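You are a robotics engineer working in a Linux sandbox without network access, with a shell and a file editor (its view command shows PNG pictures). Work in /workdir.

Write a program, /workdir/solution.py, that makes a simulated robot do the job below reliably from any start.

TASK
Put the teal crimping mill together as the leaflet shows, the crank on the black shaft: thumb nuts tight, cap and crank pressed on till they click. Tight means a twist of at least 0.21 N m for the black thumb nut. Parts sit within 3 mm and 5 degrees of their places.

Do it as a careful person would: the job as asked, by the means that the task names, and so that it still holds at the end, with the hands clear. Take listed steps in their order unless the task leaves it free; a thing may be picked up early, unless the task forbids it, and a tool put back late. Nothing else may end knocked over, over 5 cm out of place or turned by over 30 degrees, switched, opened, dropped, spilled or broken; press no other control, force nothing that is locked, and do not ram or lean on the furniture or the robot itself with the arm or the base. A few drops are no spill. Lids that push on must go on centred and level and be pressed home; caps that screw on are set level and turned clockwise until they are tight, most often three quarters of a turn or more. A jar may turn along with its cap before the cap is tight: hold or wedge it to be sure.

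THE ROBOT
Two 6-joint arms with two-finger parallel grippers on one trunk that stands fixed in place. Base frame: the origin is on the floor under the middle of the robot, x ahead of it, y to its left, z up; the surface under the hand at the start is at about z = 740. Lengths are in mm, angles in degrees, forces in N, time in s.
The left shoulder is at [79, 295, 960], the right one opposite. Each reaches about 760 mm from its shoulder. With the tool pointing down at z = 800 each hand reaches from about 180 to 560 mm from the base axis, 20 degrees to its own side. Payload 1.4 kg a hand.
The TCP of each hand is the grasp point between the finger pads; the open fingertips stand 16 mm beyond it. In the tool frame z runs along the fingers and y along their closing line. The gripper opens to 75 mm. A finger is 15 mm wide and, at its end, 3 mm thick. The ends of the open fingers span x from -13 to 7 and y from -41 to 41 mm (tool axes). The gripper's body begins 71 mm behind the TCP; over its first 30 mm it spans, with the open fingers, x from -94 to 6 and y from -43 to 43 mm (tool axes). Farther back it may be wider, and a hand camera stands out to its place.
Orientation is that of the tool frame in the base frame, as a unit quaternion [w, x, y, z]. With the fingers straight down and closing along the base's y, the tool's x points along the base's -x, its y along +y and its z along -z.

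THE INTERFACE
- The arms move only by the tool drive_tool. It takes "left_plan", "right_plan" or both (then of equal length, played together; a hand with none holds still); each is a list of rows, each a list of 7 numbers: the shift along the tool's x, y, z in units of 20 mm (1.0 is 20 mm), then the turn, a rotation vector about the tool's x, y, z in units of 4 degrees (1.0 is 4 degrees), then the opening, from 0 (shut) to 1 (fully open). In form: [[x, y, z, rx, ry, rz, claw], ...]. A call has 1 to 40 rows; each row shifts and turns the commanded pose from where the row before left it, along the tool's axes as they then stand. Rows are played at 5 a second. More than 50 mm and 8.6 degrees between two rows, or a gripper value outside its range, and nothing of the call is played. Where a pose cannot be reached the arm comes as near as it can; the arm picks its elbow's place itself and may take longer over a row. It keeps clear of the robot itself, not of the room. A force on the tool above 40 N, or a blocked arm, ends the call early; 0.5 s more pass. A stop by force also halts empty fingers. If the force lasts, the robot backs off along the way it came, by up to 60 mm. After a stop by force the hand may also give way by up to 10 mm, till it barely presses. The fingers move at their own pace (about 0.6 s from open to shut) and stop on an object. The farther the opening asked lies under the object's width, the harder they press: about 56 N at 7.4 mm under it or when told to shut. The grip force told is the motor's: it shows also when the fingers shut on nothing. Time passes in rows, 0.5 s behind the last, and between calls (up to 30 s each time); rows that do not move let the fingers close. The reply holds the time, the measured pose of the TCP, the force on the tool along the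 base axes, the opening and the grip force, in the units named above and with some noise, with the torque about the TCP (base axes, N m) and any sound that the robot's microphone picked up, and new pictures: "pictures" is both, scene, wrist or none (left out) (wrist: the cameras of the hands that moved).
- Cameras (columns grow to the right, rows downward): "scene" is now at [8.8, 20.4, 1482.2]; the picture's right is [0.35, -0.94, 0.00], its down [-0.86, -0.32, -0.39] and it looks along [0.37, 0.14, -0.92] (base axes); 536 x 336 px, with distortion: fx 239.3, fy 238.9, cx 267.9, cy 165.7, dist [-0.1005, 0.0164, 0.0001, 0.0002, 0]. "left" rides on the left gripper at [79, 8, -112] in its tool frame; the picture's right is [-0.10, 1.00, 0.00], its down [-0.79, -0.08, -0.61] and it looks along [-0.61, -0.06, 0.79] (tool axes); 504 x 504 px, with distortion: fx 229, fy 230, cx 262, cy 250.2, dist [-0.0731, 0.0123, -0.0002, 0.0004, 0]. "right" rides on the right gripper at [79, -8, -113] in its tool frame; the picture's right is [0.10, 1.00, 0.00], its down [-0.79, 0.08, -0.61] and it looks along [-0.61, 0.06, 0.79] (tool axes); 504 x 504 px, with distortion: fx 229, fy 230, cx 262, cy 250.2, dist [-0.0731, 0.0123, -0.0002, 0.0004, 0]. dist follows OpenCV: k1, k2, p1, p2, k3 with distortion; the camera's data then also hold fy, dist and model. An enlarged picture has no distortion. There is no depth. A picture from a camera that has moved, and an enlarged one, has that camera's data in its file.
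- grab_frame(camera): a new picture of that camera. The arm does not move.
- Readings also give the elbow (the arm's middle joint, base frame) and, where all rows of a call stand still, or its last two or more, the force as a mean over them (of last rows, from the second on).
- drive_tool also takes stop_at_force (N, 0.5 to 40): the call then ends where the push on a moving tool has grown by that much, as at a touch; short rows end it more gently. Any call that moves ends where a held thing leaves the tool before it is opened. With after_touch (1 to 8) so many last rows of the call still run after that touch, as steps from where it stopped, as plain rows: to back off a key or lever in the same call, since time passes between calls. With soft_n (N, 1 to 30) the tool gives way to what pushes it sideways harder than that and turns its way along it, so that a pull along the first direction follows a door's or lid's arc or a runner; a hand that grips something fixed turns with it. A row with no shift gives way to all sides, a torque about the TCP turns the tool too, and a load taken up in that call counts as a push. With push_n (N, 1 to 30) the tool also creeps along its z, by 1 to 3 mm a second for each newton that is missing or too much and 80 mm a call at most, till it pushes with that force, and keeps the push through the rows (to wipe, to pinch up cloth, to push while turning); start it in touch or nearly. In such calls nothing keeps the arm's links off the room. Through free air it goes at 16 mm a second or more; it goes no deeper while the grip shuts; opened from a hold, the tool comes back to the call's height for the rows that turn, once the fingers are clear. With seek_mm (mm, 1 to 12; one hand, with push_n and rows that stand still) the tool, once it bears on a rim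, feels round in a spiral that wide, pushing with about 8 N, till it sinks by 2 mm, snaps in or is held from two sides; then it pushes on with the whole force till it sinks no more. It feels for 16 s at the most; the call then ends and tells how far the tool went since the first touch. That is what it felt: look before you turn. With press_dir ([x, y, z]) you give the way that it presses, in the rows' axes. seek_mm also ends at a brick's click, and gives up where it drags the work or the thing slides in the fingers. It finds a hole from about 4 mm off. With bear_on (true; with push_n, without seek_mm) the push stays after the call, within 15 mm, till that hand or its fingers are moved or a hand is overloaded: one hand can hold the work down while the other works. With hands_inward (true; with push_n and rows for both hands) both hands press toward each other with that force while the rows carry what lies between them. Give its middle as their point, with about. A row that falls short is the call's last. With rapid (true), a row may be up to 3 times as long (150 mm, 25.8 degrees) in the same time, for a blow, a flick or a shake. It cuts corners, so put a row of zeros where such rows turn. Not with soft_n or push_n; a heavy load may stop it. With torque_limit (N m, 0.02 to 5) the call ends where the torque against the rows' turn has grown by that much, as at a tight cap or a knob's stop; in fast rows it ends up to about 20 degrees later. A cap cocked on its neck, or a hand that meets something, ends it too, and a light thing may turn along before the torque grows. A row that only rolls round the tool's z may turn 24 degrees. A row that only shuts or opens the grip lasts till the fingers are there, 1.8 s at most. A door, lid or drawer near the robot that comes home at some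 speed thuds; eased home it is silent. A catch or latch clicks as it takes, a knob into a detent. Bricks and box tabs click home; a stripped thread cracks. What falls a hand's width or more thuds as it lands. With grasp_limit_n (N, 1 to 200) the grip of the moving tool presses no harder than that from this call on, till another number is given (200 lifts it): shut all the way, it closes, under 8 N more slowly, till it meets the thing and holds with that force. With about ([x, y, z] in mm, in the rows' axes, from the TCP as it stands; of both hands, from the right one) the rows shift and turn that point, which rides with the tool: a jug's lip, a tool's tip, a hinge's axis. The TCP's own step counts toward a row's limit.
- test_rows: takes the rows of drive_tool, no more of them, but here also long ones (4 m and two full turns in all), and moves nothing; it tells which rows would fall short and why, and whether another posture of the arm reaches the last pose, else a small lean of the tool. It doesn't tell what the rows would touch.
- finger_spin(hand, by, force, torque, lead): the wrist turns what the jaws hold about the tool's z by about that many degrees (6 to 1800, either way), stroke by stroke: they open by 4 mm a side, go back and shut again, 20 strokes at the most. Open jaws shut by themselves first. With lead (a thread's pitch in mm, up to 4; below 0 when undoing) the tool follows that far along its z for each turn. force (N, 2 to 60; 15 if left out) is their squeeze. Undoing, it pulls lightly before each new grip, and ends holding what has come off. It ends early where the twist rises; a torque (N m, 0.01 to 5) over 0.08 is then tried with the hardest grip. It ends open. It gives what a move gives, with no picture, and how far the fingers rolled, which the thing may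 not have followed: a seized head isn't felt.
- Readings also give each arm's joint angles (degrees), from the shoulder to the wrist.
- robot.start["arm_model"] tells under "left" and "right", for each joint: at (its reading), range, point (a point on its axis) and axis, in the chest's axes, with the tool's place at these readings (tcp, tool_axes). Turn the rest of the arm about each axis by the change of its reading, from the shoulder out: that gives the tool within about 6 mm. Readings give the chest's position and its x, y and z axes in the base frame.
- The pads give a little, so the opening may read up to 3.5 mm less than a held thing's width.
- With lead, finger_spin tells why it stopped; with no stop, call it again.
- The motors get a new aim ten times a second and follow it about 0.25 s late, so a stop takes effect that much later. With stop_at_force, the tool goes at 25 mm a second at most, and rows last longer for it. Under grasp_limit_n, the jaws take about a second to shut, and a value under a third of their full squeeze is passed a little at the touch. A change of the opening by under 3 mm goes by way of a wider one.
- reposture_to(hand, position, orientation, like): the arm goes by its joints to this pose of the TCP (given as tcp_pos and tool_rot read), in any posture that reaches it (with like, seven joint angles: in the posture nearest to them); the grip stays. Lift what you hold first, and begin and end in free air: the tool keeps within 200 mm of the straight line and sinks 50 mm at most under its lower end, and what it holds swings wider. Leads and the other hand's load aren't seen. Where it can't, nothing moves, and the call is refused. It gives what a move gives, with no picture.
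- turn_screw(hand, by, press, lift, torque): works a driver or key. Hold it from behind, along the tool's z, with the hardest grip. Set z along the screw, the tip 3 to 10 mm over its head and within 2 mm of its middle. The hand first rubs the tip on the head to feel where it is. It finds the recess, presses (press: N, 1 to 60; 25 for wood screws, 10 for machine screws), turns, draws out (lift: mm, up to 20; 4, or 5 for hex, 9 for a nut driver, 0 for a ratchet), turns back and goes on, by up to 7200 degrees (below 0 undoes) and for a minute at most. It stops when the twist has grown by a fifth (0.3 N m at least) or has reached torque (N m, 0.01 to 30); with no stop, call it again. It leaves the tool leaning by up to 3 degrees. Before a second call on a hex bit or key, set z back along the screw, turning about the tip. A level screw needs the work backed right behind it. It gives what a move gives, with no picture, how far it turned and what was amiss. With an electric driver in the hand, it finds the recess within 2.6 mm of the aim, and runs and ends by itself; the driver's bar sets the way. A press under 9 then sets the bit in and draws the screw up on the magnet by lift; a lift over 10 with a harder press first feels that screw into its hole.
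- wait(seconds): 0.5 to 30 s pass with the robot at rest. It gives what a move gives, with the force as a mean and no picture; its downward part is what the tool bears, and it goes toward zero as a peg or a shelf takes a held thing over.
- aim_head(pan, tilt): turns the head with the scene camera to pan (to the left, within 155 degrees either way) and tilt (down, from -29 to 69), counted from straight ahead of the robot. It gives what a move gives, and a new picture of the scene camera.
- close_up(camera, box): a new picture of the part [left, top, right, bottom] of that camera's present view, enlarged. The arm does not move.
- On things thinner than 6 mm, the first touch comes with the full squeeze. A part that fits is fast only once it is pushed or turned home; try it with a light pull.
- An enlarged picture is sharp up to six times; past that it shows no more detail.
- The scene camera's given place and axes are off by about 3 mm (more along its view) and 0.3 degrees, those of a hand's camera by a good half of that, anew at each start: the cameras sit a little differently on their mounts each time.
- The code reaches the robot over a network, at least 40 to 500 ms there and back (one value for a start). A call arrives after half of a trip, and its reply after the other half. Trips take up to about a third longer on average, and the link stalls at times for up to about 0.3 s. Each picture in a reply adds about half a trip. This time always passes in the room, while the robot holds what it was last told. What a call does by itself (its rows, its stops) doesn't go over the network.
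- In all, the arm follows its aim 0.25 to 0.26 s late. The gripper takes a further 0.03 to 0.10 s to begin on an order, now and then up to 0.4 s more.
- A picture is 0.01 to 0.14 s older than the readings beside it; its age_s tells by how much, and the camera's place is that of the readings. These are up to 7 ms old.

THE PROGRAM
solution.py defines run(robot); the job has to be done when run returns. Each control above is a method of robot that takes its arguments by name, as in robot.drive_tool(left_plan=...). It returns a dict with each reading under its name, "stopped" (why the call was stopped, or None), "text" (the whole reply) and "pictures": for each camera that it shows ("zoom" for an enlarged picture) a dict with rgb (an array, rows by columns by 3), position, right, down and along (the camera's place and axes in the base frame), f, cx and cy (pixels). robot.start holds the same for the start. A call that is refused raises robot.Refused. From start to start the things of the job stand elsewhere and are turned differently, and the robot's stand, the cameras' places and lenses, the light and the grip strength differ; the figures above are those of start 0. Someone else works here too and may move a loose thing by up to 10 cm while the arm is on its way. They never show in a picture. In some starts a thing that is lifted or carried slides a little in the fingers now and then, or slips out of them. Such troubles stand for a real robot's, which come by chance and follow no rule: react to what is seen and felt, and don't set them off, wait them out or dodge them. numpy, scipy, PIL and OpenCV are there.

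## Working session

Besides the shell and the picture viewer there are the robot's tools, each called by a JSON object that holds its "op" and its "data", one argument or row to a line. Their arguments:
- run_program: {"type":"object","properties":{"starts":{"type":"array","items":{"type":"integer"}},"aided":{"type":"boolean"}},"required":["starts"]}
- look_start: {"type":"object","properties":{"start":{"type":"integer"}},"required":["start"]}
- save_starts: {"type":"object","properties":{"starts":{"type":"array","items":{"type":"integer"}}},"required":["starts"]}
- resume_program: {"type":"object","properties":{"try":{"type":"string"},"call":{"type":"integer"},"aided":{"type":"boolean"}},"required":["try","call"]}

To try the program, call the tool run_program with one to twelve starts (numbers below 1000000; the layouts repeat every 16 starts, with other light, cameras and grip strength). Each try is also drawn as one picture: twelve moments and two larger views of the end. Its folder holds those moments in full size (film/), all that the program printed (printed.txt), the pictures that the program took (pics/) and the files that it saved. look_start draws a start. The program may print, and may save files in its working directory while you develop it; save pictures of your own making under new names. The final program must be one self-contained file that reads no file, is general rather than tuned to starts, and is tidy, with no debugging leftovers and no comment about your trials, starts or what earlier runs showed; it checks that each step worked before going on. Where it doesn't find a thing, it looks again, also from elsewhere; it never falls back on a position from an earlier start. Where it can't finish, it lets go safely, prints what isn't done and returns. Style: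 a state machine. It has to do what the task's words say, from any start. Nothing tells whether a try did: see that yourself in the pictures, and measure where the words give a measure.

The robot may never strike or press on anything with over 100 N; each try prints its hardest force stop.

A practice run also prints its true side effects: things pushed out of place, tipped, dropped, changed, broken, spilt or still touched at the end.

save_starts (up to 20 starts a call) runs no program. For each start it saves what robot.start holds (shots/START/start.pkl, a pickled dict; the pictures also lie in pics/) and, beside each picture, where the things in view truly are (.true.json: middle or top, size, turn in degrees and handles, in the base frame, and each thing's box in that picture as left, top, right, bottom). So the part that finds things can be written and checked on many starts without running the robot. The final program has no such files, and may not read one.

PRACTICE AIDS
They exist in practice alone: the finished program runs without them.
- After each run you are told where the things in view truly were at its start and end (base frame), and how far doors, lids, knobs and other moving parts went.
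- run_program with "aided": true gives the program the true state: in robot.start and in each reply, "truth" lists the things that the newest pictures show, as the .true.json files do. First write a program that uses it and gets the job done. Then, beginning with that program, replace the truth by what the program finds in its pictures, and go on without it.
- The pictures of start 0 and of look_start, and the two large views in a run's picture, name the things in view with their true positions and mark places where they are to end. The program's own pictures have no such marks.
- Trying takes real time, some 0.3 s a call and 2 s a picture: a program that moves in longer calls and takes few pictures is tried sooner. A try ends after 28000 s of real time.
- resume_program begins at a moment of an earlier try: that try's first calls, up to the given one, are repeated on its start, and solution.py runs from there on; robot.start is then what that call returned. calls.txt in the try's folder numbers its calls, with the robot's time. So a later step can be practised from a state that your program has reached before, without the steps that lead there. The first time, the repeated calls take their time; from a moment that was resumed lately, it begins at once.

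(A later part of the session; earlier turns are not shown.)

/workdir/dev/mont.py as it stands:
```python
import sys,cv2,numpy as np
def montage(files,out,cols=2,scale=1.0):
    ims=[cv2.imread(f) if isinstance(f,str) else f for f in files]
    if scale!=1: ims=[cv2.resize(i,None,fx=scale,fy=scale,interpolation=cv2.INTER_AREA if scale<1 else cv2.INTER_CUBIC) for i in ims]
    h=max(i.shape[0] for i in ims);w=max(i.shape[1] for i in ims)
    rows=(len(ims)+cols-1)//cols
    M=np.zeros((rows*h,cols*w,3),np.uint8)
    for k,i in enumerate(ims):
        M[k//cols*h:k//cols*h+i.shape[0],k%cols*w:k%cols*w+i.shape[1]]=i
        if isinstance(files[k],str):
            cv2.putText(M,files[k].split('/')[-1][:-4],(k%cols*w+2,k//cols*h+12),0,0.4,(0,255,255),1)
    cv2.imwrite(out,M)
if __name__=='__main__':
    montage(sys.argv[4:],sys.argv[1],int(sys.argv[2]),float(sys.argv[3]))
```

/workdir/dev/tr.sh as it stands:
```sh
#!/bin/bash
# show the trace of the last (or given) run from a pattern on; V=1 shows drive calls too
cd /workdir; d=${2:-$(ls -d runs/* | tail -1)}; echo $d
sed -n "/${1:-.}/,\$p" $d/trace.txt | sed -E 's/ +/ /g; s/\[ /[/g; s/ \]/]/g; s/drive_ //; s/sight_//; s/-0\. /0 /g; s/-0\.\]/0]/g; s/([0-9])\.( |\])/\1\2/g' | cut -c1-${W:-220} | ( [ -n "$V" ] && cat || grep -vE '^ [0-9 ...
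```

```bash
cd /workdir; cat dev/src/d_parts.py dev/src/e_survey.py
```

```text
# ------------------------------------------------------------------- parts

ROLLER_Y, POST_Y = 15.0, 64.0
BASE_TOP, POST_TOP, STUD_TOP, BRIDGE_TOP, BUSH_SEAT = 16.0, 87.0, 107.0, 95.0, 8.0


class Kind:
    """A kind of part: its solids, its symmetry about z, and how it may rest.

    It can be put down in any of its stages; it only falls into an odd rest; a holder keeps it upright over the bench.
    Let go in a tipped pose, it topples away from lying upside down.
    """

    def __init__(self, name, paint, solids, stages, symmetry=0, radius=10.0, holder=0.0, odd=(), tipped=()):
        self.name, self.paint, self.solids, self.symmetry, self.radius = name, paint, solids, symmetry, radius
        eyes = [np.array([x, y, 500.0]) for x, y in ((500, 0), (0, 500))]
        self.points = np.vstack([solid.edges(eye)[:, :3] for solid in solids for eye in eyes])
        self.middle = self.mark = (self.points.min(0) + self.points.max(0)) / 2
        self.size = np.linalg.norm(self.points - self.middle, axis=1).max()
        self.small = bool(self.size < 25)
        self.balls = np.array([(*solid.at, z, radius) for solid in solids if isinstance(solid, Drum)
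                               for radius in [max(solid.radii)] if solid.high - solid.low > 2 * radius
                               for z in np.arange(solid.high - 0.6 * radius, solid.low, -radius)]).reshape(-1, 4)
        self.stages, odd, self.tipped = ([self.resting(turn(*rest)) for rest in rests] for rests in (stages, odd, tipped))
        self.rests = [shift(z=holder)] * bool(holder) + self.stages + odd
        self.laid_out = self.rests[:2 if symmetry == 360 else 1]

    def resting(self, pose):
        """The pose shifted to lie on the plane z = 0 with its middle over the origin."""
        return shift(*-apply(pose, self.middle)[:2], -apply(pose, self.points)[:, 2].min()) @ pose

    def lowest(self, pose):
        return apply(pose, self.points)[:, 2].min()

    def squared(self, pose):
        """A round part's pose, spun about its axis so that its x axis is level."""
        if self.symmetry or abs(pose[2, 2]) > 0.95:
            return pose
        return pose @ turn(z=-math.degrees(math.atan2(pose[2, 0], pose[2, 1])))

    def twins(self, pose):
        """The poses that this one is easily mistaken for: a round part end for end."""
        if self.symmetry or not self.small and abs(pose[2, 2]) > 0.5:
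            return []
        pivot = apply(pose, self.middle if self.small else (0, 0, 48))
        return [shift(*pivot) @ turn(*((180, 0, 0) if abs(pose[2, 2]) > 0.9 else (0, 0, 180))) @ shift(*-pivot) @ pose]

    def yaws(self, rest, step):
        """The turns about the vertical that make this rest look different."""
        period = self.symmetry if abs(rest[2, 2]) > 0.99 else 360
        return np.arange(0, max(period, 1), step)


def bored(paint, radius, height, at=(0, 0)):
    return [Bore(paint, radius, height, at), Bore(paint, radius, 0, at, facing=-1)]


def roller(paint, length):
    return [Drum("grey", 14.25, 18, 78.2, slack=0.5), Drum(paint, 2.65, 0, 2, top=4, rims=(True, False)),
            Drum(paint, 4, 2, 18, rims=(False, False)), Drum(paint, 4, 78.2, length - 2, rims=(False, False)),
            Drum(paint, 4, length - 2, length, top=2.65, rims=(False, True))]


UPRIGHT, FLIPPED, LYING, KEELED = (0, 0, 0), (180, 0, 0), (90, 0, 0), (105, 0, 0)
MILL = Kind("base", "teal", [
    Block("teal", (-40.1, -85, 0.1), (40.1, 85, 15.8), trim=3), Block("teal", (-12.3, -105.5, 0), (12.3, 105.5, 2.7)),
    *(solid for side in (-1, 1) for solid in (
        Bore("teal", 7.45, BASE_TOP, (0, side * ROLLER_Y)), Drum("grey", 8.94, BASE_TOP, POST_TOP, (0, side * POST_Y)),
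        Drum("grey", 3.9, POST_TOP, STUD_TOP - 1.5, (0, side * POST_Y), rims=(True, False)),
        Drum("grey", 3.9, STUD_TOP - 1.5, STUD_TOP, (0, side * POST_Y), top=2.95, rims=(False, True))))], [UPRIGHT], 180, 45)
BUSH = Kind("brass bush", "brass", [
    Drum("brass", 11, 8, 17.45), Drum("brass", 11, 17.45, 18, top=10.45, rims=(False, True)),
    Drum("brass", 7.1, 0, 8, rims=(True, False)), *bored("brass", 4.3, 18)],
    [UPRIGHT, FLIPPED, LYING, (64, 0, 0)], tipped=[KEELED])
SILVER = Kind("silver shafted roller", "grey", roller("grey", 111.7), [LYING], radius=16)
BLACK = Kind("black shafted roller", "black", roller("black", 121), [LYING], radius=9, holder=8)
BLACK.mark = np.array([0, 0, 100.0])
BRIDGE = Kind("bridge bar", "teal", [
    Block("teal", (-16, -78.6, 0.1), (16, 78.6, 8), trim=3.5),
    *(rim for y in (-POST_Y, -ROLLER_Y, ROLLER_Y, POST_Y) for rim in bored("teal", 4.66, 8, (0, y)))],
    [UPRIGHT], 180, 45, holder=18)
NUT = Kind("thumb nut", "black", [
    Drum("black", 13.6, 5.15, 16, slack=0.6), Drum("colourless", 7.7, 0, 5.15, rims=(True, False)),
    Bore("black", 4.37, 16), Bore("grey", 4.37, 0, facing=-1)], [UPRIGHT, FLIPPED, LYING], radius=13, odd=[(40, 0, 0)], tipped=[KEELED])
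GEAR = Kind("gear", "grey", [
    Drum("grey", 14.7, 0, 6, slack=0.9), Drum("grey", 8.96, 6, 15.52), *bored("grey", 4.37, 15.92)],
    [UPRIGHT, FLIPPED, (118, 0, 0)], radius=13, odd=[LYING], tipped=[(45, 0, 0)])
CAP = Kind("shaft cap", "red", [
    Drum("red", 7.97, 0.25, 11.2), Drum("red", 7.97, 11.2, 12.85, top=6, rims=(False, False)),
    Bore("red", 4.3, 0, facing=-1)], [UPRIGHT, FLIPPED, LYING], radius=8, tipped=[KEELED])
CRANK = Kind("crank", "red", [
    Drum("red", 9, 0, 18, rims=(True, False)), Block("red", (-8, -7.7, 18), (52, 7.7, 23), trim=2, slack=0.4),
    Drum("brown", 6.1, 23, 33, (44, 0), top=9, rims=(False, False), slack=0.3),
    Drum("brown", 9.1, 33, 48, (44, 0), top=8.3, rims=(False, True), slack=0.5), Bore("red", 4.3, 0, facing=-1)],
    [LYING, (-90, 0, 0)], 360, 22, odd=[(0, 22.7, 0), (0, 209.6, 0)], tipped=[KEELED, (-105, 0, 0)])


class Part:
    """One part and where it is believed to be.

    It is seen if the last survey showed it, and propped if it lies on something else than the bench or the mill.
    While its way of lying is only a guess from afar, glimpsed_from holds the place of that camera.
    """

    def __init__(self, kind):
        self.kind, self.pose, self.glimpsed_from = kind, None, None
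        self.mounted = self.seen = self.propped = False

    @property
    def overturned(self):
        return self.pose[2, 2] < -0.2

    def doubt_pose(self):
        if self.pose is not None and self.glimpsed_from is None:
            self.glimpsed_from = self.middle + 700 * UP

    @property
    def body(self):
        return self.kind.solids, self.pose

    @property
    def middle(self):
        return apply(self.pose, self.kind.middle)


# ------------------------------------------------------------------ survey

WORK_AREA = np.array([[x, y, BENCH] for x in (150, 690) for y in (-480, 480)])
BENCH_COLOUR = np.array([190.0, 182.0, 155.0])
ALIKE, NEAR_ALIKE, PLAINLY_ALIKE = 0.27, 0.22, 0.43


def stitch(tiles):
    """One large picture from enlarged pictures of the same view."""
    focal = min(tile["f"] for tile in tiles)
    spans = np.array([(np.array([[1, 1], tile["rgb"].shape[1::-1]]) - 1 - [tile["cx"], tile["cy"]]) * focal / tile["f"]
                      for tile in tiles])
    low = spans[:, 0].min(0) + 14
    width, height = (spans[:, 1].max(0) - 14 - low).astype(int)
    rgb = np.zeros((height, width, 3), np.uint8)
    for tile, span in zip(tiles, spans):
        warp = np.c_[np.eye(2) * focal / tile["f"], span[0] - low]
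        cv2.warpAffine(tile["rgb"], warp, (width, height), rgb, cv2.INTER_LINEAR, cv2.BORDER_TRANSPARENT)
    return {**tiles[0], "rgb": rgb, "f": focal, "cx": -low[0], "cy": -low[1]}


def disc(radius):
    return cv2.getStructuringElement(cv2.MORPH_ELLIPSE, (2 * radius + 1, 2 * radius + 1))


def likeness(view, kind, fit, others):
    """How much the picture looks like this kind of part at the fitted pose, from 0 to 1."""
    outline, still = Outline(view, kind.solids, fit.pose, others), np.zeros((1, 6))
    if outline.count < 25:
        return 0.0
    edges = outline.scores(view, still, max(1.5, 0.5 * np.median(outline.scale)))[0]
    return math.sqrt(fit.support * edges) * (0.4 + 0.6 * filled(view, kind.solids, fit.pose, still)[0])


def best_fit(view, kind, guesses, priors, others, keep=3, tries=300):
    """The best fit among guesses of a part's pose, as its likeness, the fit and the index of the guess.

    The most promising guesses are fitted, and at least one for each way of lying.
    """
    random, ranked, fits = np.random.default_rng(1), [], []
    for index, (pose, prior) in enumerate(zip(guesses, priors)):
        outline = Outline(view, kind.solids, pose, others)
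        if outline.count >= 12:
            steps = random.standard_normal((tries, prior.shape[1])) @ prior.T
            reach = max(1.5, (1 + kind.radius / 15) * np.median(outline.scale))
            scores = outline.scores(view, steps, reach) + 0.6 * filled(view, kind.solids, pose, steps)
            ranked.append((scores.max(), nudged(pose, steps[scores.argmax()]), index))
    for _, pose, index in sorted(ranked, key=lambda entry: -entry[0]):
        if len(fits) < keep or all(angle(guesses[index][2, :3], guesses[other][2, :3]) > 10 for _, _, other in fits):
            fit = align([view], kind.solids, pose, priors[index] * 0.5, others, 2 * tries)
            fits.append((likeness(view, kind, fit, others), fit, index))
    return max(fits, key=lambda entry: entry[0], default=(0.0, None, None))


def set_down(kind, pose, rest, eye):
    """The pose levelled like a resting one and slid along the line of sight to its height."""
    level = turn(z=rotvec(pose @ inverse(rest))[2]) @ rest
    middle = in_line(eye, apply(pose, kind.middle), apply(rest, kind.middle)[2])
    return shift(*(middle - apply(level, kind.middle))) @ level


class Survey:
    """The bench as a camera sees it from above: where the parts are, what is free and what else stands there."""

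    def __init__(self, view, room):
        self.view, self.room = view, room
        middle = view.rgb[view.size[1] // 5:-view.size[1] // 5, view.size[0] // 4:-view.size[0] // 4].reshape(-1, 3)
        view.rgb *= BENCH_COLOUR / np.median(middle[middle[:, 0] >= np.percentile(middle[:, 0], 20)], 0)
        self.rgb = rgb = cv2.GaussianBlur(view.rgb, (0, 0), 1.2)
        edges = sum(contrast(np.roll(rgb, 2, axis), np.roll(rgb, -2, axis)) ** 2 for axis in (0, 1)) ** 0.5
        self.edges = edges
        shade = rgb.sum(-1) / BENCH_COLOUR.sum()
        tint = np.linalg.norm(rgb / (shade[..., None] + 0.01) - BENCH_COLOUR, axis=-1)
        plain = cv2.morphologyEx(np.uint8((edges < 0.3) & (tint < 22) & (shade > 0.4)), cv2.MORPH_OPEN, disc(5))
        _, labels, stats, _ = cv2.connectedComponentsWithStats(plain, connectivity=4)
        self.bare = view.bare = np.float32(labels == 1 + stats[1:, cv2.CC_STAT_AREA].argmax())
        dark = np.uint8((shade < 0.6) & (labels == 0) & (paint_map(rgb, "teal") < 0.9))
        _, bands = cv2.connectedComponents(cv2.morphologyEx(dark, cv2.MORPH_OPEN, np.ones((9, 201))))
        view.masked = cv2.dilate(np.uint8(np.isin(bands, bands[-1]) & (bands > 0)), disc(2)) > 0
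        if view.screens:
            spots = self.ground(np.argwhere(np.ones(shade.shape))[:, ::-1])
            view.masked |= hidden(view.screens, spots, view.eye).reshape(shade.shape)

    def ground(self, pixels):
        """The points of the bench that lie behind pixels."""
        view = self.view
        rays = np.c_[(pixels - view.centre) / view.focal, np.ones(len(pixels))]
        return in_line(view.eye, apply(view.pose, rays), BENCH)

    def covered(self, bodies, border):
        """The pixels that show any of the bodies."""
        mask = np.zeros(self.bare.shape, np.uint8)
        for solids, pose in bodies:
            for solid in solids:
                points = solid.edges(apply(inverse(pose), self.view.eye))[:, :3]
                if len(points):
                    cv2.fillConvexPoly(mask, cv2.convexHull(np.int32(self.view.project(apply(pose, points)))), 1)
        return cv2.dilate(mask, disc(border)) > 0

    def plates(self, bodies):
        """The pixels that show the free middle of the base and the bridge bar, where a small part may come to lie."""
        tops = self.covered([(solids[:1], pose) for solids, pose in bodies if solids[0].paint == "teal"], 0)
        fittings = [([solid for solid in solids if solid.paint != "teal" or isinstance(solid, Bore)], pose)
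                    for solids, pose in bodies]
        return (cv2.erode(np.uint8(tops), disc(4)) > 0) & ~self.covered(fittings, 3)

    def seeds(self, kind, others, allowed, count):
        """Pixels in the middle of patches of the part's paint."""
        evidence = paint_map(self.rgb, kind.paint) * (1 - self.bare) * allowed
        if kind.paint == "grey":
            evidence = evidence * self.edges * (1 - paint_map(self.rgb, "wood"))
        evidence = np.float32(evidence * ~self.view.masked)
        blobs = cv2.GaussianBlur(evidence, (0, 0), 0.9 * kind.radius)
        blobs -= cv2.GaussianBlur(evidence, (0, 0), 2.2 * kind.radius)
        rows, columns = np.nonzero((blobs >= cv2.dilate(blobs, np.ones((15, 15)))) & (blobs > 0.01))
        inland = cv2.distanceTransform(np.uint8((self.bare == 0) & ~self.covered(others, 0)), cv2.DIST_L2, 3)
        order = np.argsort(-(blobs / (1 + (inland / (15 + 1.5 * kind.radius)) ** 4))[rows, columns])[:count]
        return np.c_[columns, rows][order]

    def stands_free(self, kind, pose, others):
        """Loose parts lie on the open bench; a match in the midst of other things counts for less."""
        whole = 0.3 + 0.7 * self.view.shows(apply(pose, kind.points)).mean()
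        if kind in (MILL, BRIDGE, BLACK):
            return whole
        ring = self.covered([(kind.solids, pose)], 22) & ~self.covered([(kind.solids, pose), *others], 9)
        ring &= ~self.view.masked
        inside = self.rgb[self.covered([(kind.solids, pose)], 1)]
        gaudy = paint_map(inside, "brass").sum() / (1 + len(inside)) if kind.paint == "grey" else 0
        free = 0.6 + 0.4 * ramp((50 + self.bare[ring].sum()) / (50 + ring.sum()), 0.25, 0.7)
        return whole * free * ramp(gaudy, 0.15, 0.02)

    def confirms(self, part):
        """Whether the part still lies where it is believed to be."""
        others = self.room.bodies(part)
        fit = align([self.view], part.kind.solids, part.pose, spread(3, 3, 1, 0.5, 0.5, 2), others, 600)
        moved = np.linalg.norm(apply(fit.pose, part.kind.middle) - part.middle)
        return moved < 8 and likeness(self.view, part.kind, fit, others) > ALIKE

    def find(self, kind, skip=(), fallen=False):
        """Fits of this kind of part, the best first, as (score, pose); the parts to skip are not in the way."""
        found, others, eye = [], self.room.bodies(*skip), self.view.eye
        rests = kind.rests if fallen else kind.laid_out
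        seeds = self.seeds(kind, others, ~self.covered(others, 3), 3 if kind.paint == "teal" else 6)
        if fallen and kind.paint != "teal":
            seeds = np.vstack([seeds, self.seeds(kind, others, self.plates(others), 2)])
        prior = spread(9, 9, 2, 0.5, 0.5, 7) if kind.radius > 15 else spread(3.5, 3.5, 1, 0.5, 0.5, 7)
        if kind is CRANK:
            prior = spread(8, 8, 5, 3, 3, 8)
        for spot in self.ground(seeds):
            guesses = self.room.resting_poses(kind, rests, eye, spot, skip)
            score, fit, index = best_fit(self.view, kind, guesses, [prior] * len(guesses), others)
            if fit:
                pose = set_down(kind, fit.pose, guesses[index], eye)
                found.append((score * self.stands_free(kind, fit.pose, others), pose))
        return sorted(found, key=lambda entry: -entry[0])
```

```bash
cd /workdir; d=runs/039_start101/ov; python dev/mont.py /tmp/m.png 3 0.9 $d/558_1_best_fit.jpg $d/558_2_best_fit.jpg $d/570_1_best_fit.jpg; grep -E "^ +(558|570)_" runs/039_start101/trace.txt | cut -c1-100; ls runs/039_start101/pics | sed -n '1,400p' | grep -v json | tail -50 | tr '\n' ' '
```

```text
    558_1 best_fit sup 0.72 n31 d [  0.7 -12.2  -0.6  -0.1   0.  -10. ]
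    558_2 best_fit sup 0.00 n0 d [0. 0. 0. 0. 0. 0.]
    558_3 best_fit sup 0.00 n6 d [-0.   0.2  0.   0.  -0.   0.1]
    558_4 best_fit sup 0.18 n98 d [-1.3 -5.3 -1.  -0.1  0.1 -0.1]
    558_5 best_fit sup 0.00 n24 d [ 0.4  1.4  0.2  0.  -0.  -2.8]
    558_6 best_fit sup 0.12 n104 d [-1.4 -0.8 -0.4  0.   0.   0. ]
    558_7 best_fit sup 0.23 n47 d [-1.9  2.5 -2.9 -0.8  1.5 -0.3]
    558_8 best_fit sup 0.22 n51 d [-0.1 -0.5 -0.3  0.2  1.4  1. ]
    558_9 best_fit sup 0.09 n86 d [-3.   0.4  1.6  0.6 -0.4  0.8]
    558_10 best_fit sup 0.09 n84 d [-0.3 -0.5  2.4  0.1 -0.2 -1.2]
    558_11 best_fit sup 0.19 n45 d [ 0.7 -2.6 -2.8  1.4  1.3 -0.8]
    558_12 best_fit sup 0.15 n89 d [-0.4  1.1 -1.   0.9  1.7 -0.3]
    570_1 best_fit sup 0.65 n108 d [ 0.7 -1.2  0.  -0.2 -0.1  0.9]
    570_2 best_fit sup 0.10 n119 d [ 0.7 -0.1  0.2 -0.   0.   3.9]
    570_3 best_fit sup 0.00 n0 d [0. 0. 0. 0. 0. 0.]
    570_4 best_fit sup 0.34 n9 d [-0.8  1.  -0.   0.   0.  -0. ]
    570_5 best_fit sup 0.18 n100 d [-1.7 -5.  -0.8 -0.1  0.  -0.1]
    570_6 best_fit sup 0.15 n103 d [-1.1 -0.2 -0.6 -0.   0.1  0.1]
    570_7 best_fit sup 0.27 n51 d [-0.1  0.2 -0.6  0.2  1.7  1. ]
    570_8 best_fit sup 0.25 n51 d [-1.4  1.2 -3.4 -0.4  0.9  1.7]
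    570_9 best_fit sup 0.15 n81 d [-0.4  0.   1.9  0.2  0.8 -2.5]
    570_10 best_fit sup 0.11 n78 d [-0.3 -0.7  0.1 -0.1 -0.  -0.7]
    570_11 best_fit sup 0.18 n45 d [ 0.5 -0.7 -2.7  2.1 -0.3 -0.9]
    570_12 best_fit sup 0.17 n103 d [-0.3 -0.3 -0.7  1.1  2.   0. ]
449_zoom.png 452_left.png 537_left.png 538_zoom.png 541_scene.png 542_zoom.png 543_zoom.png 544_zoom.png 545_zoom.png 546_zoom.png 547_zoom.png 550_zoom.png 555_zoom.png 561_zoom.png 564_left.png 565_zoom.png 568_left.png 569_zoom.png 578_left.png 579_zoom.png 583_left.png 584_zoom.png 587_scene.png 588_zoom.png 589_zoom.png 590_zoom.png 591_zoom.png 592_zoom.png 593_zoom.png 595_zoom.png 598_scene.png 599_zoom.png 600_zoom.png 601_zoom.png 602_zoom.png 603_zoom.png 604_zoom.png 606_zoom.png 610_scene.png 611_zoom.png 612_zoom.png 613_zoom.png 614_zoom.png 615_zoom.png 616_zoom.png 618_zoom.png 621_scene.png 622_zoom.png 623_zoom.png 624_zoom.png 
```

View /tmp/m.png

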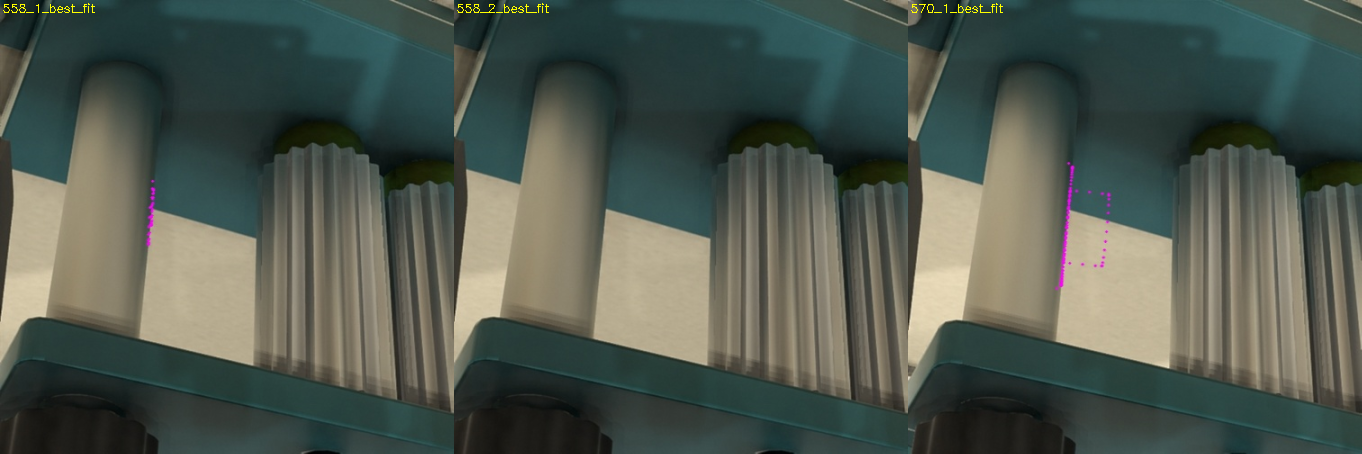

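```bash
cd /workdir; cat dev/src/c_vision.py
```

```text
# ------------------------------------------------------------------ shapes

def segment(a, b, outward, count):
    """Rows of point, tangent and outward direction along a straight edge."""
    a, b = np.asarray(a, float), np.asarray(b, float)
    along = (np.arange(count) + 0.5)[:, None] / count
    return np.c_[a + (b - a) * along, np.tile(np.r_[unit(b - a), outward], (count, 1))]


def circle(centre, radius, count):
    turns = (np.arange(count) + 0.5) * 2 * np.pi / count
    out = np.c_[np.cos(turns), np.sin(turns), 0 * turns]
    return np.c_[np.asarray(centre) + radius * out, np.cross(UP, out), out]


class Drum:
    """An upright cylinder or blunt cone; slack tells how far flutes or teeth stand out of it and sink into it."""

    def __init__(self, paint, radius, low, high, at=(0, 0), top=None, slack=0.0, rims=(True, True)):
        self.paint, self.low, self.high, self.slack, self.rims = paint, low, high, slack, rims
        self.radii = (radius, radius if top is None else top)
        self.at = np.array(at, float)
        levels = np.linspace(low, high, int(4 + (high - low) / 10))[1:-1]
        self.core = np.vstack([circle([*at, z], 0.7 * min(self.radii), 6)[:, :3] for z in levels])

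    def edges(self, eye):
        rows = []
        toward = eye[:2] - self.at
        for radius, z, shown in zip(self.radii, (self.low, self.high), self.rims):
            if shown:
                rows.append(circle([*self.at, z], radius, int(12 + radius * (1.4 + 4 * min(self.slack, 0.7)))))
        spread = math.acos(min(1, np.mean(self.radii) / np.linalg.norm(toward)))
        for side in (-1, 1):
            bearing = math.atan2(toward[1], toward[0]) + side * spread
            out = np.array([math.cos(bearing), math.sin(bearing), 0])
            ends = [np.r_[self.at, z] + out * (r + 0.8 * self.slack) for r, z in zip(self.radii, (self.low, self.high))]
            rows.append(segment(*ends, out, int(2 + (self.high - self.low) / 5)))
        return np.vstack(rows)

    def hides(self, points, eye):
        ray, start = eye - points, points[:, :2] - self.at
        a, b = (ray[:, :2] ** 2).sum(1) + 1e-12, (start * ray[:, :2]).sum(1)
        root = b * b - a * ((start ** 2).sum(1) - (min(self.radii) - 0.1) ** 2)
        half = np.sqrt(np.maximum(root, 0))
        lid = (np.array([[self.low + 0.1], [self.high - 0.1]]) - points[:, 2]) / (ray[:, 2] + 1e-9)
        enter = np.maximum(np.maximum((-b - half) / a, lid.min(0)), 0)
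        return (root > 0) & (enter < np.minimum(np.minimum((half - b) / a, lid.max(0)), 1))

    def distance(self, points):
        side = np.linalg.norm(points[..., :2] - self.at, axis=-1) - max(self.radii) - self.slack
        lid = np.maximum(self.low - points[..., 2], points[..., 2] - self.high)
        return np.minimum(np.maximum(side, lid), 0) + np.hypot(np.maximum(side, 0), np.maximum(lid, 0))


class Bore:
    """The rim of a hole in a face that looks up (facing 1) or down (facing -1)."""

    slack, core = 0.0, np.zeros((0, 3))

    def __init__(self, paint, radius, z, at=(0, 0), facing=1):
        self.paint, self.radius, self.centre, self.facing = paint, radius, np.r_[at, z], facing

    def edges(self, eye):
        rows = circle(self.centre, self.radius, int(12 + 1.4 * self.radius))
        rows[:, 6:] *= -1
        return rows if (eye[2] - self.centre[2]) * self.facing > 0 else rows[:0]

    def hides(self, points, eye):
        return np.zeros(len(points), bool)

    def distance(self, points):
        return np.full(points.shape[:-1], np.inf)


class Wire(Bore):
    """A straight edge alone, with the way out of the material."""

    def __init__(self, paint, start, end, outward, count):
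        self.paint, self.rows = paint, segment(start, end, unit(outward), count)

    def edges(self, eye):
        return self.rows


class Convex:
    """The points that lie behind every one of the planes; used to tell what is hidden."""

    def __init__(self, normals, offsets):
        self.normals, self.offsets = np.asarray(normals, float), np.asarray(offsets, float)

    def hides(self, points, eye):
        depth = self.offsets - 0.1 - points @ self.normals.T
        rate = (eye - points) @ self.normals.T + 1e-9
        enter = np.where(rate < 0, depth / rate, 0).max(1)
        return np.maximum(enter, 0) < np.where(rate > 0, depth / rate, 1).min(1)


class Block(Convex):
    """A box; its edges are left out within trim of the corners."""

    def __init__(self, paint, low, high, trim=1.0, slack=0.0):
        self.paint, self.trim, self.slack = paint, trim, slack
        self.low, self.high = np.array(low, float), np.array(high, float)
        super().__init__(np.r_[np.eye(3), -np.eye(3)], np.r_[self.high, -self.low])
        ticks = [np.linspace(a + 2, b - 2, int(1 + (b - a) / 12)) for a, b in zip(low[:2], high[:2])]
        self.core = np.array([(x, y, (low[2] + high[2]) / 2) for x in ticks[0] for y in ticks[1]])

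    def edges(self, eye):
        rows, middle, half = [], (self.low + self.high) / 2, (self.high - self.low) / 2
        for axis in np.flatnonzero(half > self.trim + 2):
            for signs in ((1, 1), (1, -1), (-1, 1), (-1, -1)):
                out = np.insert(np.array(signs, float), axis, 0)
                reach = np.eye(3)[axis] * (half[axis] - self.trim)
                centre = middle + out * half
                rows.append(segment(centre - reach, centre + reach, unit(out), int(2 + half[axis] / 4)))
        return np.vstack(rows)

    def distance(self, points):
        gap = np.maximum(self.low - points, points - self.high)
        return np.minimum(gap.max(-1), 0) + np.linalg.norm(np.maximum(gap, 0), axis=-1)


class Moved:
    """A solid at another place in the frame of its body."""

    def __init__(self, solid, offset):
        self.solid, self.offset = solid, np.array(offset, float)
        self.paint, self.slack, self.core = solid.paint, math.hypot(solid.slack, 0.3), solid.core + offset

    def edges(self, eye):
        return self.solid.edges(eye - self.offset) + np.r_[self.offset, np.zeros(6)]

    def hides(self, points, eye):
        return self.solid.hides(points - self.offset, eye - self.offset)


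def hidden(bodies, points, eye):
    """Which points the (solids, pose) bodies hide from the eye."""
    result = np.zeros(len(points), bool)
    for solids, pose in bodies:
        back = inverse(pose)
        local, local_eye = apply(back, points), apply(back, eye)
        for solid in solids:
            result |= solid.hides(local, local_eye)
    return result


# ------------------------------------------------------------------ vision

FAINT, PRIOR_WEIGHT = 0.02, 0.004


def ramp(value, zero, one):
    return np.clip((value - zero) / (one - zero), 0, 1)


def paint_map(rgb, paint):
    """How well each colour suits the paint, from 0 to 1."""
    r, g, b = rgb[..., 0] + 3.0, rgb[..., 1] + 3.0, rgb[..., 2] + 3.0
    bright = np.maximum(np.maximum(r, g), b)
    grey = np.minimum(np.minimum(r, g), b) / bright
    if paint == "teal":
        return ramp(np.minimum(g, b) / r, 1.1, 1.35) * ramp(g / b, 0.65, 0.8)
    if paint == "brass":
        return ramp(b / g, 0.56, 0.42) * ramp(g / r, 0.5, 0.6) * ramp(g / r, 2.2, 1.6)
    if paint == "red":
        return ramp(g / r, 0.54, 0.42) * ramp(b / g, 1.6, 1.3) * ramp(b / g, 0.5, 0.65)
    if paint == "brown":
        return ramp(g / r, 0.38, 0.48) * ramp(g / r, 0.85, 0.7) * ramp(bright, 170, 130) * ramp(b / g, 0.5, 0.65)
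    if paint == "wood":
        return ramp(b / r, 0.68, 0.56) * ramp(g / r, 0.55, 0.64) * ramp(g / r, 0.95, 0.87)
    if paint == "black":
        return ramp(bright, 105, 70) * ramp(grey, 0.5, 0.7)
    return ramp(grey, 0.45, 0.6) * (ramp(bright, 35, 60) if paint == "grey" else 1)


class View:
    """A picture with its lens, the place of its camera and what stands in front of the scene."""

    def __init__(self, picture):
        self.rgb = picture["rgb"].astype(np.float32)
        self.size = np.array(self.rgb.shape[1::-1])
        self.focal = np.array([picture["f"], picture.get("fy", picture["f"])])
        self.centre = np.array([picture["cx"], picture["cy"]]) - 0.5
        self.dist = np.array(picture.get("dist", np.zeros(5)), float)
        axes = np.array([picture["right"], picture["down"], picture["along"]]).T
        self.pose = frame(nearest_rotation(axes), picture["position"])
        self.screens = []
        self.bare = np.zeros(self.rgb.shape[:2], np.float32)
        self.masked = np.zeros(self.rgb.shape[:2], bool)
        self.blurs, self.fields = {}, {}

    @property
    def eye(self):
        return self.pose[:3, 3]

    def project(self, points):
        local = apply(inverse(self.pose), points)
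        depth = np.maximum(local[..., 2], 1e-3)
        x, y = local[..., 0] / depth, local[..., 1] / depth
        r, k = np.minimum(x * x + y * y, 4), self.dist
        gain = 1 + r * (k[0] + r * k[1])
        return np.stack([x * gain + 2 * k[2] * x * y + k[3] * (r + 2 * x * x),
                         y * gain + 2 * k[3] * x * y + k[2] * (r + 2 * y * y)], -1) * self.focal + self.centre

    def shows(self, points, bodies=()):
        """Which points lie in the picture with nothing known in front of them."""
        pixels = self.project(points)
        inside = np.clip(pixels, 2, self.size - 3)
        column, row = inside.astype(int).T
        return (inside == pixels).all(1) & ~self.masked[row, column] & ~hidden([*bodies, *self.screens], points, self.eye)

    def sample(self, pixels, blur=0.6):
        blur = round(2 ** (round(2 * math.log2(max(blur, 0.5))) / 2), 2)
        if blur not in self.blurs:
            self.blurs[blur] = cv2.GaussianBlur(self.rgb, (0, 0), blur)
        return cv2.remap(self.blurs[blur], pixels.astype(np.float32), None, cv2.INTER_LINEAR,
                         borderMode=cv2.BORDER_REPLICATE)

    def ridges(self, pixels, blur):
        """Edges at the pixels, faint and strong ones alike, as the cosine and sine of twice their direction."""
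        if not self.fields:
            light = np.log(cv2.GaussianBlur(self.rgb, (0, 0), 0.9) + 25)
            light = 2 * light - 1.2 * light.mean(-1, keepdims=True)
            x, y = (cv2.Sobel(light, cv2.CV_32F, *order, scale=0.125) for order in ((1, 0), (0, 1)))
            energy = cv2.dilate((x * x + y * y).sum(-1), np.ones((3, 3))) + FAINT ** 2
            self.fields[0] = np.dstack([(x * x - y * y).sum(-1), 2 * (x * y).sum(-1)]) / energy[..., None]
        level = max(1, round(2 * math.log2(max(blur, 0.5)) + 2))
        if level not in self.fields:
            blur = 2 ** (level / 2 - 1)
            self.fields[level] = cv2.GaussianBlur(self.fields[0], (0, 0), blur) * math.hypot(1, blur / 1.2)
        return cv2.remap(self.fields[level], pixels.astype(np.float32), None, cv2.INTER_LINEAR)


def contrast(a, b):
    """Strength of the edge between two colours, from 0 to 1; hue counts more than shade."""
    step, both = a - b, a + b + 20
    length = np.sqrt(np.einsum("...i,...i", both, both))
    shade = np.einsum("...i,...i", step, both) / length
    hue = np.maximum(np.einsum("...i,...i", step, step) - shade ** 2, 0)
    strength = np.sqrt(0.5 * shade ** 2 + 12 * hue) / (0.29 * length + 15)
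    return strength / (strength + 0.3)


class Outline:
    """The visible edge points of a body in a view, and how they move with a small step of the body."""

    def __init__(self, view, solids, pose, others):
        eye = apply(inverse(pose), view.eye)
        rows = [solid.edges(eye) for solid in solids]
        owner = np.concatenate([np.full(len(r), i) for i, r in enumerate(rows)])
        rows = np.vstack(rows)
        points = apply(pose, rows[:, :3])
        keep = view.shows(points, [(solids, pose), *others])
        rows, owner, points = rows[keep], owner[keep], points[keep]
        self.count, self.owner, self.points = len(rows), owner, points
        self.pixels = view.project(points)
        lever = points - pose[:3, 3]
        moves = [np.tile(e, (self.count, 1)) for e in np.eye(3)]
        moves += [np.cross(e, lever) * math.radians(1) for e in np.eye(3)]
        self.motion = np.stack([(view.project(points + 0.1 * m) - self.pixels) * 10 for m in moves], -1)
        tangent = unit(np.einsum("nij,nj->ni", self.motion[..., :3], rows[:, 3:6] @ pose[:3, :3].T))
        outward = np.einsum("nij,nj->ni", self.motion[..., :3], rows[:, 6:] @ pose[:3, :3].T)
        self.tangent = tangent
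        self.normal = tangent[:, ::-1] * [1, -1]
        self.normal *= np.where((self.normal * outward).sum(1) < 0, -1, 1)[:, None]
        self.slope = np.einsum("ni,nij->nj", self.normal, self.motion)
        self.scale = view.focal[0] / np.linalg.norm(points - view.eye, axis=1)
        self.slack = np.array([solids[i].slack for i in owner]) * (self.normal * outward).sum(1)
        self.paints = np.array([solids[i].paint for i in owner])

    def suits(self, colours):
        """Weight of edge points, by the colour found just inside them."""
        weight = np.empty(colours.shape[:-1], np.float32)
        for paint in set(self.paints):
            weight[..., self.paints == paint] = paint_map(colours[..., self.paints == paint, :], paint)
        return 0.15 + 0.85 * weight

    def scores(self, view, steps, reach):
        """Mean edge evidence along the outline for each of the steps."""
        pixels = self.pixels + (steps @ self.motion.reshape(-1, 6).T).reshape(len(steps), -1, 2)
        offset = self.normal * np.hypot(reach, self.slack)[:, None]
        inner, outer = view.sample(pixels - offset, reach / 2), view.sample(pixels + offset, reach / 2)
        deeper = view.sample(pixels - offset - 1.5 * self.normal, reach / 2)
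        return (contrast(inner, outer) * self.suits(deeper)).mean(1)

    def agreement(self, view, steps, blur):
        """For each of the steps, how well edges in the picture run along the outline, from -1 to 1."""
        pixels = self.pixels + (steps @ self.motion.reshape(-1, 6).T).reshape(len(steps), -1, 2)
        x, y = self.normal.T
        weight = 1 / (1 + (self.slack / (0.3 + blur)) ** 2)
        ways = np.float32(np.c_[x * x - y * y, 2 * x * y] * (weight / weight.sum())[:, None])
        return view.ridges(pixels, blur).reshape(len(steps), -1) @ ways.ravel()

    def snap(self, view, reach):
        """Offset of the nearest clear edge along each normal, in pixels, and its strength."""
        span = reach + self.slack.max(initial=0)
        offsets = np.arange(-math.ceil(span) - 2, math.ceil(span) + 2.1, 0.5)
        pixels = self.pixels + offsets[:, None, None] * self.normal
        profile = sum(view.sample(pixels + k * self.tangent) for k in (-1, 0, 1)) / 3
        gradient = np.linalg.norm(profile[3:-1] - profile[1:-3], axis=-1)
        suits = self.suits(view.sample(pixels[:-4] - 1.5 * self.normal))
        strength = contrast(profile[:-4], profile[4:]) * (0.5 + 0.5 * suits)
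        peak = (gradient[1:-1] >= gradient[2:]) & (gradient[1:-1] >= gradient[:-2])
        near = np.exp(-0.5 * (offsets[3:-3, None] / (reach + self.slack)) ** 2)
        best, index = np.argmax(strength[1:-1] * peak * near, 0) + 1, np.arange(self.count)
        a, b, c = (gradient[best + k, index] for k in (-1, 0, 1))
        fine = np.clip(0.25 * (a - c) / (a - 2 * b + c - 1e-6), -0.25, 0.25)
        return offsets[2:-2][best] + fine, strength[best, index] * peak[best - 1, index]


def filled(view, solids, pose, steps):
    """For each small step of a body, how well the picture shows its paints where the body would be."""
    points = apply(pose, np.vstack([solid.core for solid in solids]))
    paints = np.concatenate([np.full(len(solid.core), solid.paint) for solid in solids])
    moved = points + steps[:, None, :3] + np.cross(np.radians(steps[:, None, 3:]), points - pose[:3, 3])
    pixels = view.project(moved).astype(np.float32)
    colours, weight = view.sample(pixels, 1.0), 1 - cv2.remap(view.bare, pixels, None, cv2.INTER_NEAREST)
    for paint in set(paints):
        weight[:, paints == paint] *= paint_map(colours[:, paints == paint], paint)
    shown = view.shows(points)
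    return (weight * shown).sum(1) / max(shown.sum(), 1)


class Fit:
    """Where a body was seen: pose, what the pictures tell about it, and how well its edges were found."""

    def __init__(self, pose, information=None, support=0.0, count=0, surprise=0.0):
        self.pose, self.support, self.count = pose, support, count
        self.merit = support - PRIOR_WEIGHT * surprise
        self.information = np.zeros((6, 6)) if information is None else information


def spread(*sigmas):
    """Prior of a pose as a matrix whose columns are steps of one standard deviation."""
    return np.diag(np.array(sigmas, float))


def about(prior, pose, point):
    """The prior of a pose whose turns go about a point instead of its own origin."""
    return prior + np.r_[np.radians(np.cross(prior[3:].T, pose[:3, 3] - point)).T, 0 * prior[3:]]


def search(view, solids, pose, prior, others, tries):
    """Steps within the prior, well apart from each other, that lay the outline roughly on edges."""
    outline, random, size = Outline(view, solids, pose, others), np.random.default_rng(1), prior.shape[1]
    if outline.count < 8:
        return []
    _, strays, axes = np.linalg.svd(outline.slope @ prior / math.sqrt(outline.count), full_matrices=False)
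    blur = 1.0
    while np.maximum(2.5 * strays / blur, 1).prod() > tries:
        blur *= 1.2
    states = 1.4 * random.standard_normal((tries, size)) * np.minimum(strays / blur, 1) @ axes
    while True:
        scores = outline.agreement(view, states @ prior.T, blur) - PRIOR_WEIGHT * (states ** 2).sum(1)
        states, peaks = states[np.argsort(-scores)], []
        for _ in range(10 if blur > 1.5 else 3):
            peaks += list(states[:1])
            states = states[np.linalg.norm((states - peaks[-1]) @ axes.T * strays, axis=1) > 1.5 + blur]
        if blur <= 1.5:
            return peaks
        jumps = random.standard_normal((tries // 20, 1, size)) / np.hypot(strays / blur * 1.5, 2) @ axes
        states, blur = np.vstack([peaks, *(peaks + jumps)]), blur / 1.5


def refine(views, solids, pose, prior, others, state):
    """Draw the outline onto the nearest edges, starting from a step within the prior."""
    for reach in (3.0, 2.5, 2.0, 1.5, 1.5):
        outlines = [(view, Outline(view, solids, nudged(pose, prior @ state), others)) for view in views]
        outlines = [(view, outline) for view, outline in outlines if outline.count >= 4]
        if not outlines:
            return Fit(pose)
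        offset, strength = np.concatenate([outline.snap(view, reach) for view, outline in outlines], 1)
        slope, scale, slack = (np.concatenate([getattr(outline, key) for _, outline in outlines])
                               for key in ("slope", "scale", "slack"))
        noise = np.hypot(np.hypot(reach / 4, 0.05 * scale), 0.7 * slack)
        step, design = np.zeros(len(state)), slope @ prior
        for _ in range(4):
            miss = (offset - design @ step) / noise
            weight = 0.25 * ramp(strength, 0.05, 0.3) / noise ** 2 / (1 + miss ** 2 / 2)
            step = np.linalg.solve(design.T * weight @ design + np.eye(len(state)),
                                   design.T @ (weight * offset) - state)
        state = state + step
    support = sum(outline.count * outline.agreement(view, (prior @ step)[None], 1.4)[0] for view, outline in outlines)
    support = max(0.0, float(support) / len(slope))
    return Fit(nudged(pose, prior @ state), slope.T * weight @ slope, support, len(slope), state @ state)


def align(views, solids, pose, prior, others=(), tries=1200):
    """Fit a body's outline to the edges in the views, starting from a pose with a prior."""
    states = [np.zeros(prior.shape[1]), *search(views[0], solids, pose, prior, others, tries)]
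    fits = [refine(views, solids, pose, prior, others, state) for state in states]
    return max(fits, key=lambda fit: fit.merit + 0.03 * (fit is fits[0]))
```

```bash
cd /workdir; W=170 dev/tr.sh "^survey \[49" runs/039_start108 | grep -v "best_fit" | grep -vE "found gear 0.(0|1|2[0-5])" | head -90
```

```text
runs/039_start108
survey [497] t=1051 gear (left)
 residual [13 2.1 -0.9 -0.2 -1.1 -0.3] sag [1.3 1.6 -1.5 -0.6 0 0.8]
 residual [-2.1 -1.5 3.1 0.2 0 -0.2] sag [1.2 1.3 -1.6 -0.3 0 0.5]
 501 aim_he r n0 {'pan': 0, 'tilt': 60} F [-0.6 0.2 0] w 38.1
plan [507] t=1064 gear (left)
 0.0 right final lean 12 w 18 from [216.7 59 740] to [376.6 55.5 835] 0
approach [509] t=1064 gear (left)
 residual [-0.4 -3.9 -2.2 -0.2 0.1 -0.1] sag [-0.4 -0.1 0.2 -0.2 0.1 0]
 512_1 known_matches sup 0.58 n160 d [3.2 2.3 2 0.4 0.1 0]
 512_2 known_matches sup 0.45 n139 d [3.2 2.3 1.8 0.2 0 0]
 likeness 0.49/0 0.37/180
 = off target [-157.9 4.8 -94.9 0.1 0 0]
 truth [220.0, 60.0, 748.0] tilt 0 yaw 150.0 z [740.0, 756.0] believed [218.8 60.3 748]
grasp [515] t=1085 gear (left)
 516 r n1 {'grasp_limit_n': 200} F [0 -1.3 -0.1] w 26.3
 !! the fingers missed the gear
recover [516] t=1086 gear (left)
 517 wait r n0 {'seconds': 0.5} F [-1.1 -0.9 -0.4] w 26.3
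 residual [0.3 1.4 2.7 0.2 0 0] sag [-0.1 -0.1 -0.1 0.3 0.2 0]
survey [519] t=1091 gear (left)
 residual [2.6 -2.5 3.1 -0.4 -0.7 0.1] sag [-0.2 0.1 -0.9 0.2 -0.2 -0.1]
 residual [0.1 2.7 -2.7 0.5 0.4 0.2] sag [0 0.1 -0.6 0.3 -0.1 0]
 522 aim_he r n0 {'pan': 0, 'tilt': 60} F [-0.9 0.2 -1.4] w 36.1
 truth [222.0, 60.0, 748.0] tilt 0 yaw 153.0 z [740.0, 756.0]
 truth [217.0, -39.0, 748.0] tilt 0 yaw 88.0 z [740.0, 756.0]
 believed [215.5 -38 748] tilt 0 
 believed [218.8 60.3 748] tilt 0 glimpsed 
plan [528] t=1100 gear (left)
examine [528] t=1100 gear (left)
 residual [3.6 12.9 1.2 0.8 -0.1 0] sag [-0.5 0.1 -0.1 0.1 0.4 -1.2]
 residual [3.1 -1.7 0.9 -0.2 -0.1 0] sag [-0.6 0.2 -0.5 0.2 0.4 -1.3]
 likeness 0.15/118 0.45/124
 truth [222.0, 60.0, 748.0] tilt 0 yaw 153.0 z [740.0, 756.0]
 truth [217.0, -39.0, 748.0] tilt 0 yaw 88.0 z [740.0, 756.0]
 believed [215.5 -38 748] tilt 0 
 believed [228.2 68.7 755.7] tilt 124 propped 
plan [531] t=1110 gear (left)
 test ll short: row 16, 17, 18 (row 16: the arm would meet the other arm; short by 37.0 mm and 8.0 degrees; no clear posture reaches the last pose from here; it does with
 0.1 right final lean 12 w 18 from [215.5 -38 740] to [376.6 55.5 835] 0
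plan [532] t=1110 gear (left)
 test rt: row 11, 12, 13, 18 (row 11: the arm would meet the robot's body; short by 5.0 mm and 3.0 degrees; no clear posture reaches the last pose from here; it does with
 0.3 left final lean 0 w 18 from [215.5 -38 740] to [376.6 55.5 835] 0
plan [533] t=1110 gear (left)
 test fall short: row 17, 18 (row 17: the arm would meet the other arm; short by 22.0 mm and 5.0 degrees; no clear posture reaches the last pose from here; it does with t
 0.4 right final lean 12 w 18 from [215.5 -38 740] to [376.6 55.5 835] 160
plan [535] t=1110 gear (left)
 0.4 left final lean 12 w 18 from [215.5 -38 740] to [376.6 55.5 835] 50
approach [537] t=1110 gear (left)
 residual [-3.8 -0.4 -0.8 0.4 0 -0.1] sag [-0.1 0.3 -0.4 0.3 0.5 -0.9]
 540_1 known_matches sup 0.71 n171 d [-3 -0.9 1.9 0 0.2 0]
 540_2 known_matches sup 0.61 n129 d [-2.7 -1.2 0.8 0 0 0]
 likeness 0.59/0 0.52/180
 = off target [-163.3 -94.2 -94.9 0 0.1 0]
 truth [217.0, -39.0, 748.0] tilt 0 yaw 88.0 z [740.0, 756.0] believed [213.3 -38.7 748]
grasp [542] t=1156 gear (left)
 543 l n1 {'grasp_limit_n': 200} F [-1.3 1.8 0.3] w 16.7
 545_1 grip sup 0.61 n117 d [-1 0.7 1.4 0 0 0]
 545_2 grip sup 0.61 n119 d [-1 0.7 1.4 -0.1 0 0]
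 = off target [-165.2 -93.3 -63.5 0.1 0.1 0] grip [0.2 -0.1 -1.4 0.1 -0.1 0]
 truth [215.0, -38.0, 778.0] tilt 0 yaw 87.0 z [770.0, 786.0] believed [211.5 -37.8 779.5]
carry [545] t=1159 gear (left)
 residual [3.6 -0.7 2.6 -0.2 -0.3 0] sag [-0.2 0.8 -1.8 0.9 0.3 -1]
 = off target [0.7 0.9 39.7 0.1 0.2 0] grip [0.2 -0.1 -1.4 0.1 -0.1 0]
line_up [547] t=1166 gear (left)
 549_1 mill sup 0.64 n538 d [0.3 0 -1.1 -0.2 0.1 0.3]
 549_2 grip sup 0.46 n234 d [0 -0.1 0.1 0 0 0]
 549_3 grip sup 0.47 n244 d [-0.7 -0.6 1 -1.1 1.4 0]
 = off target [0.7 0.3 34.7 0 -0.1 0] grip [0.3 -0.1 -1.6 0.1 0 0]
 truth [379.0, 55.0, 877.0] tilt 0 yaw 174.0 z [869.0, 885.0] believed [377.3 55.8 877.7]
insert [550] t=1170 gear (left)
 553_1 mill sup 0.63 n504 d [-0.4 -0.1 -0.5 0 0 -0.1]
 553_2 grip sup 0.49 n234 d [0 0 -0.1 0 0 0]
 553_3 grip sup 0.51 n244 d [-0.7 -0.5 0.8 -0.9 1.5 0]
 sink [-0.2 0 20.3 0 0 0]
 sink [-0.7 -0.5 12.1 0 0 0]
 sink [0.3 -0.1 5.2 0 0 0]
 sink [-0.7 -1 0.4 0 0.1 0]
 560_1 mill sup 0.59 n542 d [-0.9 -1.4 -0.2 -0.1 0 -0.2]
 560_2 grip sup 0.45 n224 d [-0.1 -0.1 0.4 0 0 0]
 560_3 grip sup 0.46 n220 d [-0.1 -0.1 0.5 -0.2 -0.1 0]
 miss [0.4 -0.2 0.8 0 0 0]
 = off target [0.4 -0.2 0.8 0 0 0] grip [0.5 0 -1.9 0.1 0 0]
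 truth [379.0, 55.0, 843.0] tilt 0 yaw 174.0 z [835.0, 851.0] believed [377.1 55.3 843.7]
release [560] t=1183 gear (left)
 = off target [0 0 0 0 0 0]
 truth [379.0, 55.0, 843.0] tilt 0 yaw 175.0 z [835.0, 851.0] believed [376.6 55.5 843]
inspect [563] t=1191 gear (left)
 565_1 mill sup 0.59 n566 d [0.8 1.9 0.3 0.2 0 0.1]
 565_2 mounted sup 0.54 n318 d [0.4 -0.4 0.4 -0.3 0.3 0]
```

```bash
cd /workdir; d=runs/039_start108; grep -E "^ +(531|577|590|603|632)_" $d/trace.txt | cut -c1-100 | head -24; python dev/mont.py /tmp/m.png 6 0.5 $(ls $d/ov/531_* | sort -V)
```

```text
    531_1 best_fit sup 0.13 n160 d [-0.1  2.2 -0.2  0.  -0.1 -0.6]
    531_2 best_fit sup 0.07 n133 d [-0.3 -0.8  0.   0.   0.  -3.4]
    531_3 best_fit sup 0.14 n161 d [ 0.5 -0.4  0.2 -0.  -0.2  3.1]
    531_4 best_fit sup 0.02 n161 d [-0.2 -0.8  0.1 -0.   0.  -2.6]
    531_5 best_fit sup 0.01 n132 d [-0.2  0.3 -0.1  0.   0.   0. ]
    531_6 best_fit sup 0.00 n163 d [ 0.3 -0.2  0.2 -0.  -0.  -0. ]
    531_7 best_fit sup 0.54 n159 d [-0.3  0.9  2.7 -0.6 -2.7  1.5]
    531_8 best_fit sup 0.53 n160 d [ 0.1  0.5  0.9 -2.4 -0.4  5.7]
    531_9 best_fit sup 0.10 n150 d [ 0.6 -2.1  1.  -2.1  1.2 -0.1]
    531_10 best_fit sup 0.02 n138 d [-0.1  0.4 -0.4  1.1  1.7 -0.1]
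    531_11 best_fit sup 0.06 n136 d [ 0.9  1.5  3.1 -0.7 -0.8 -0.3]
    531_12 best_fit sup 0.21 n133 d [ 1.6  7.8  5.8 -0.2 -1.   5.6]
    531_13 best_fit sup 0.02 n160 d [ 1.1 -0.  -0.   0.3 -0.1  0. ]
    577_1 best_fit sup 0.57 n152 d [ 1.5 -3.4 -0.8 -0.   0.3  0.7]
    577_2 best_fit sup 0.18 n59 d [-1.  -4.6 -1.  -0.1 -0.   4.7]
    577_3 best_fit sup 0.56 n40 d [-1.3 -3.6 -0.7 -0.   0.   0.5]
    577_4 best_fit sup 0.47 n58 d [-0.3 -3.9 -1.  -0.   0.   5.9]
    577_5 best_fit sup 0.10 n136 d [ 3.7 -0.2  0.2  0.   0.   0.3]
    577_6 best_fit sup 0.02 n118 d [-2.5 -0.7 -0.2 -0.   0.   0.1]
    577_7 best_fit sup 0.26 n69 d [-1.  -3.2 -2.9  0.   1.2  3.6]
    577_8 best_fit sup 0.25 n37 d [-7.1 -2.1  3.2  0.4 -0.   0.6]
    577_9 best_fit sup 0.20 n36 d [-6.5 -0.9  4.9  0.2  0.1 -0.6]
    577_10 best_fit sup 0.08 n63 d [-1.  -1.4  0.3 -0.7 -0.1 -1.1]
    577_11 best_fit sup 0.24 n75 d [ 1.7 -2.8 -3.7  3.2  0.2 -0.1]
```

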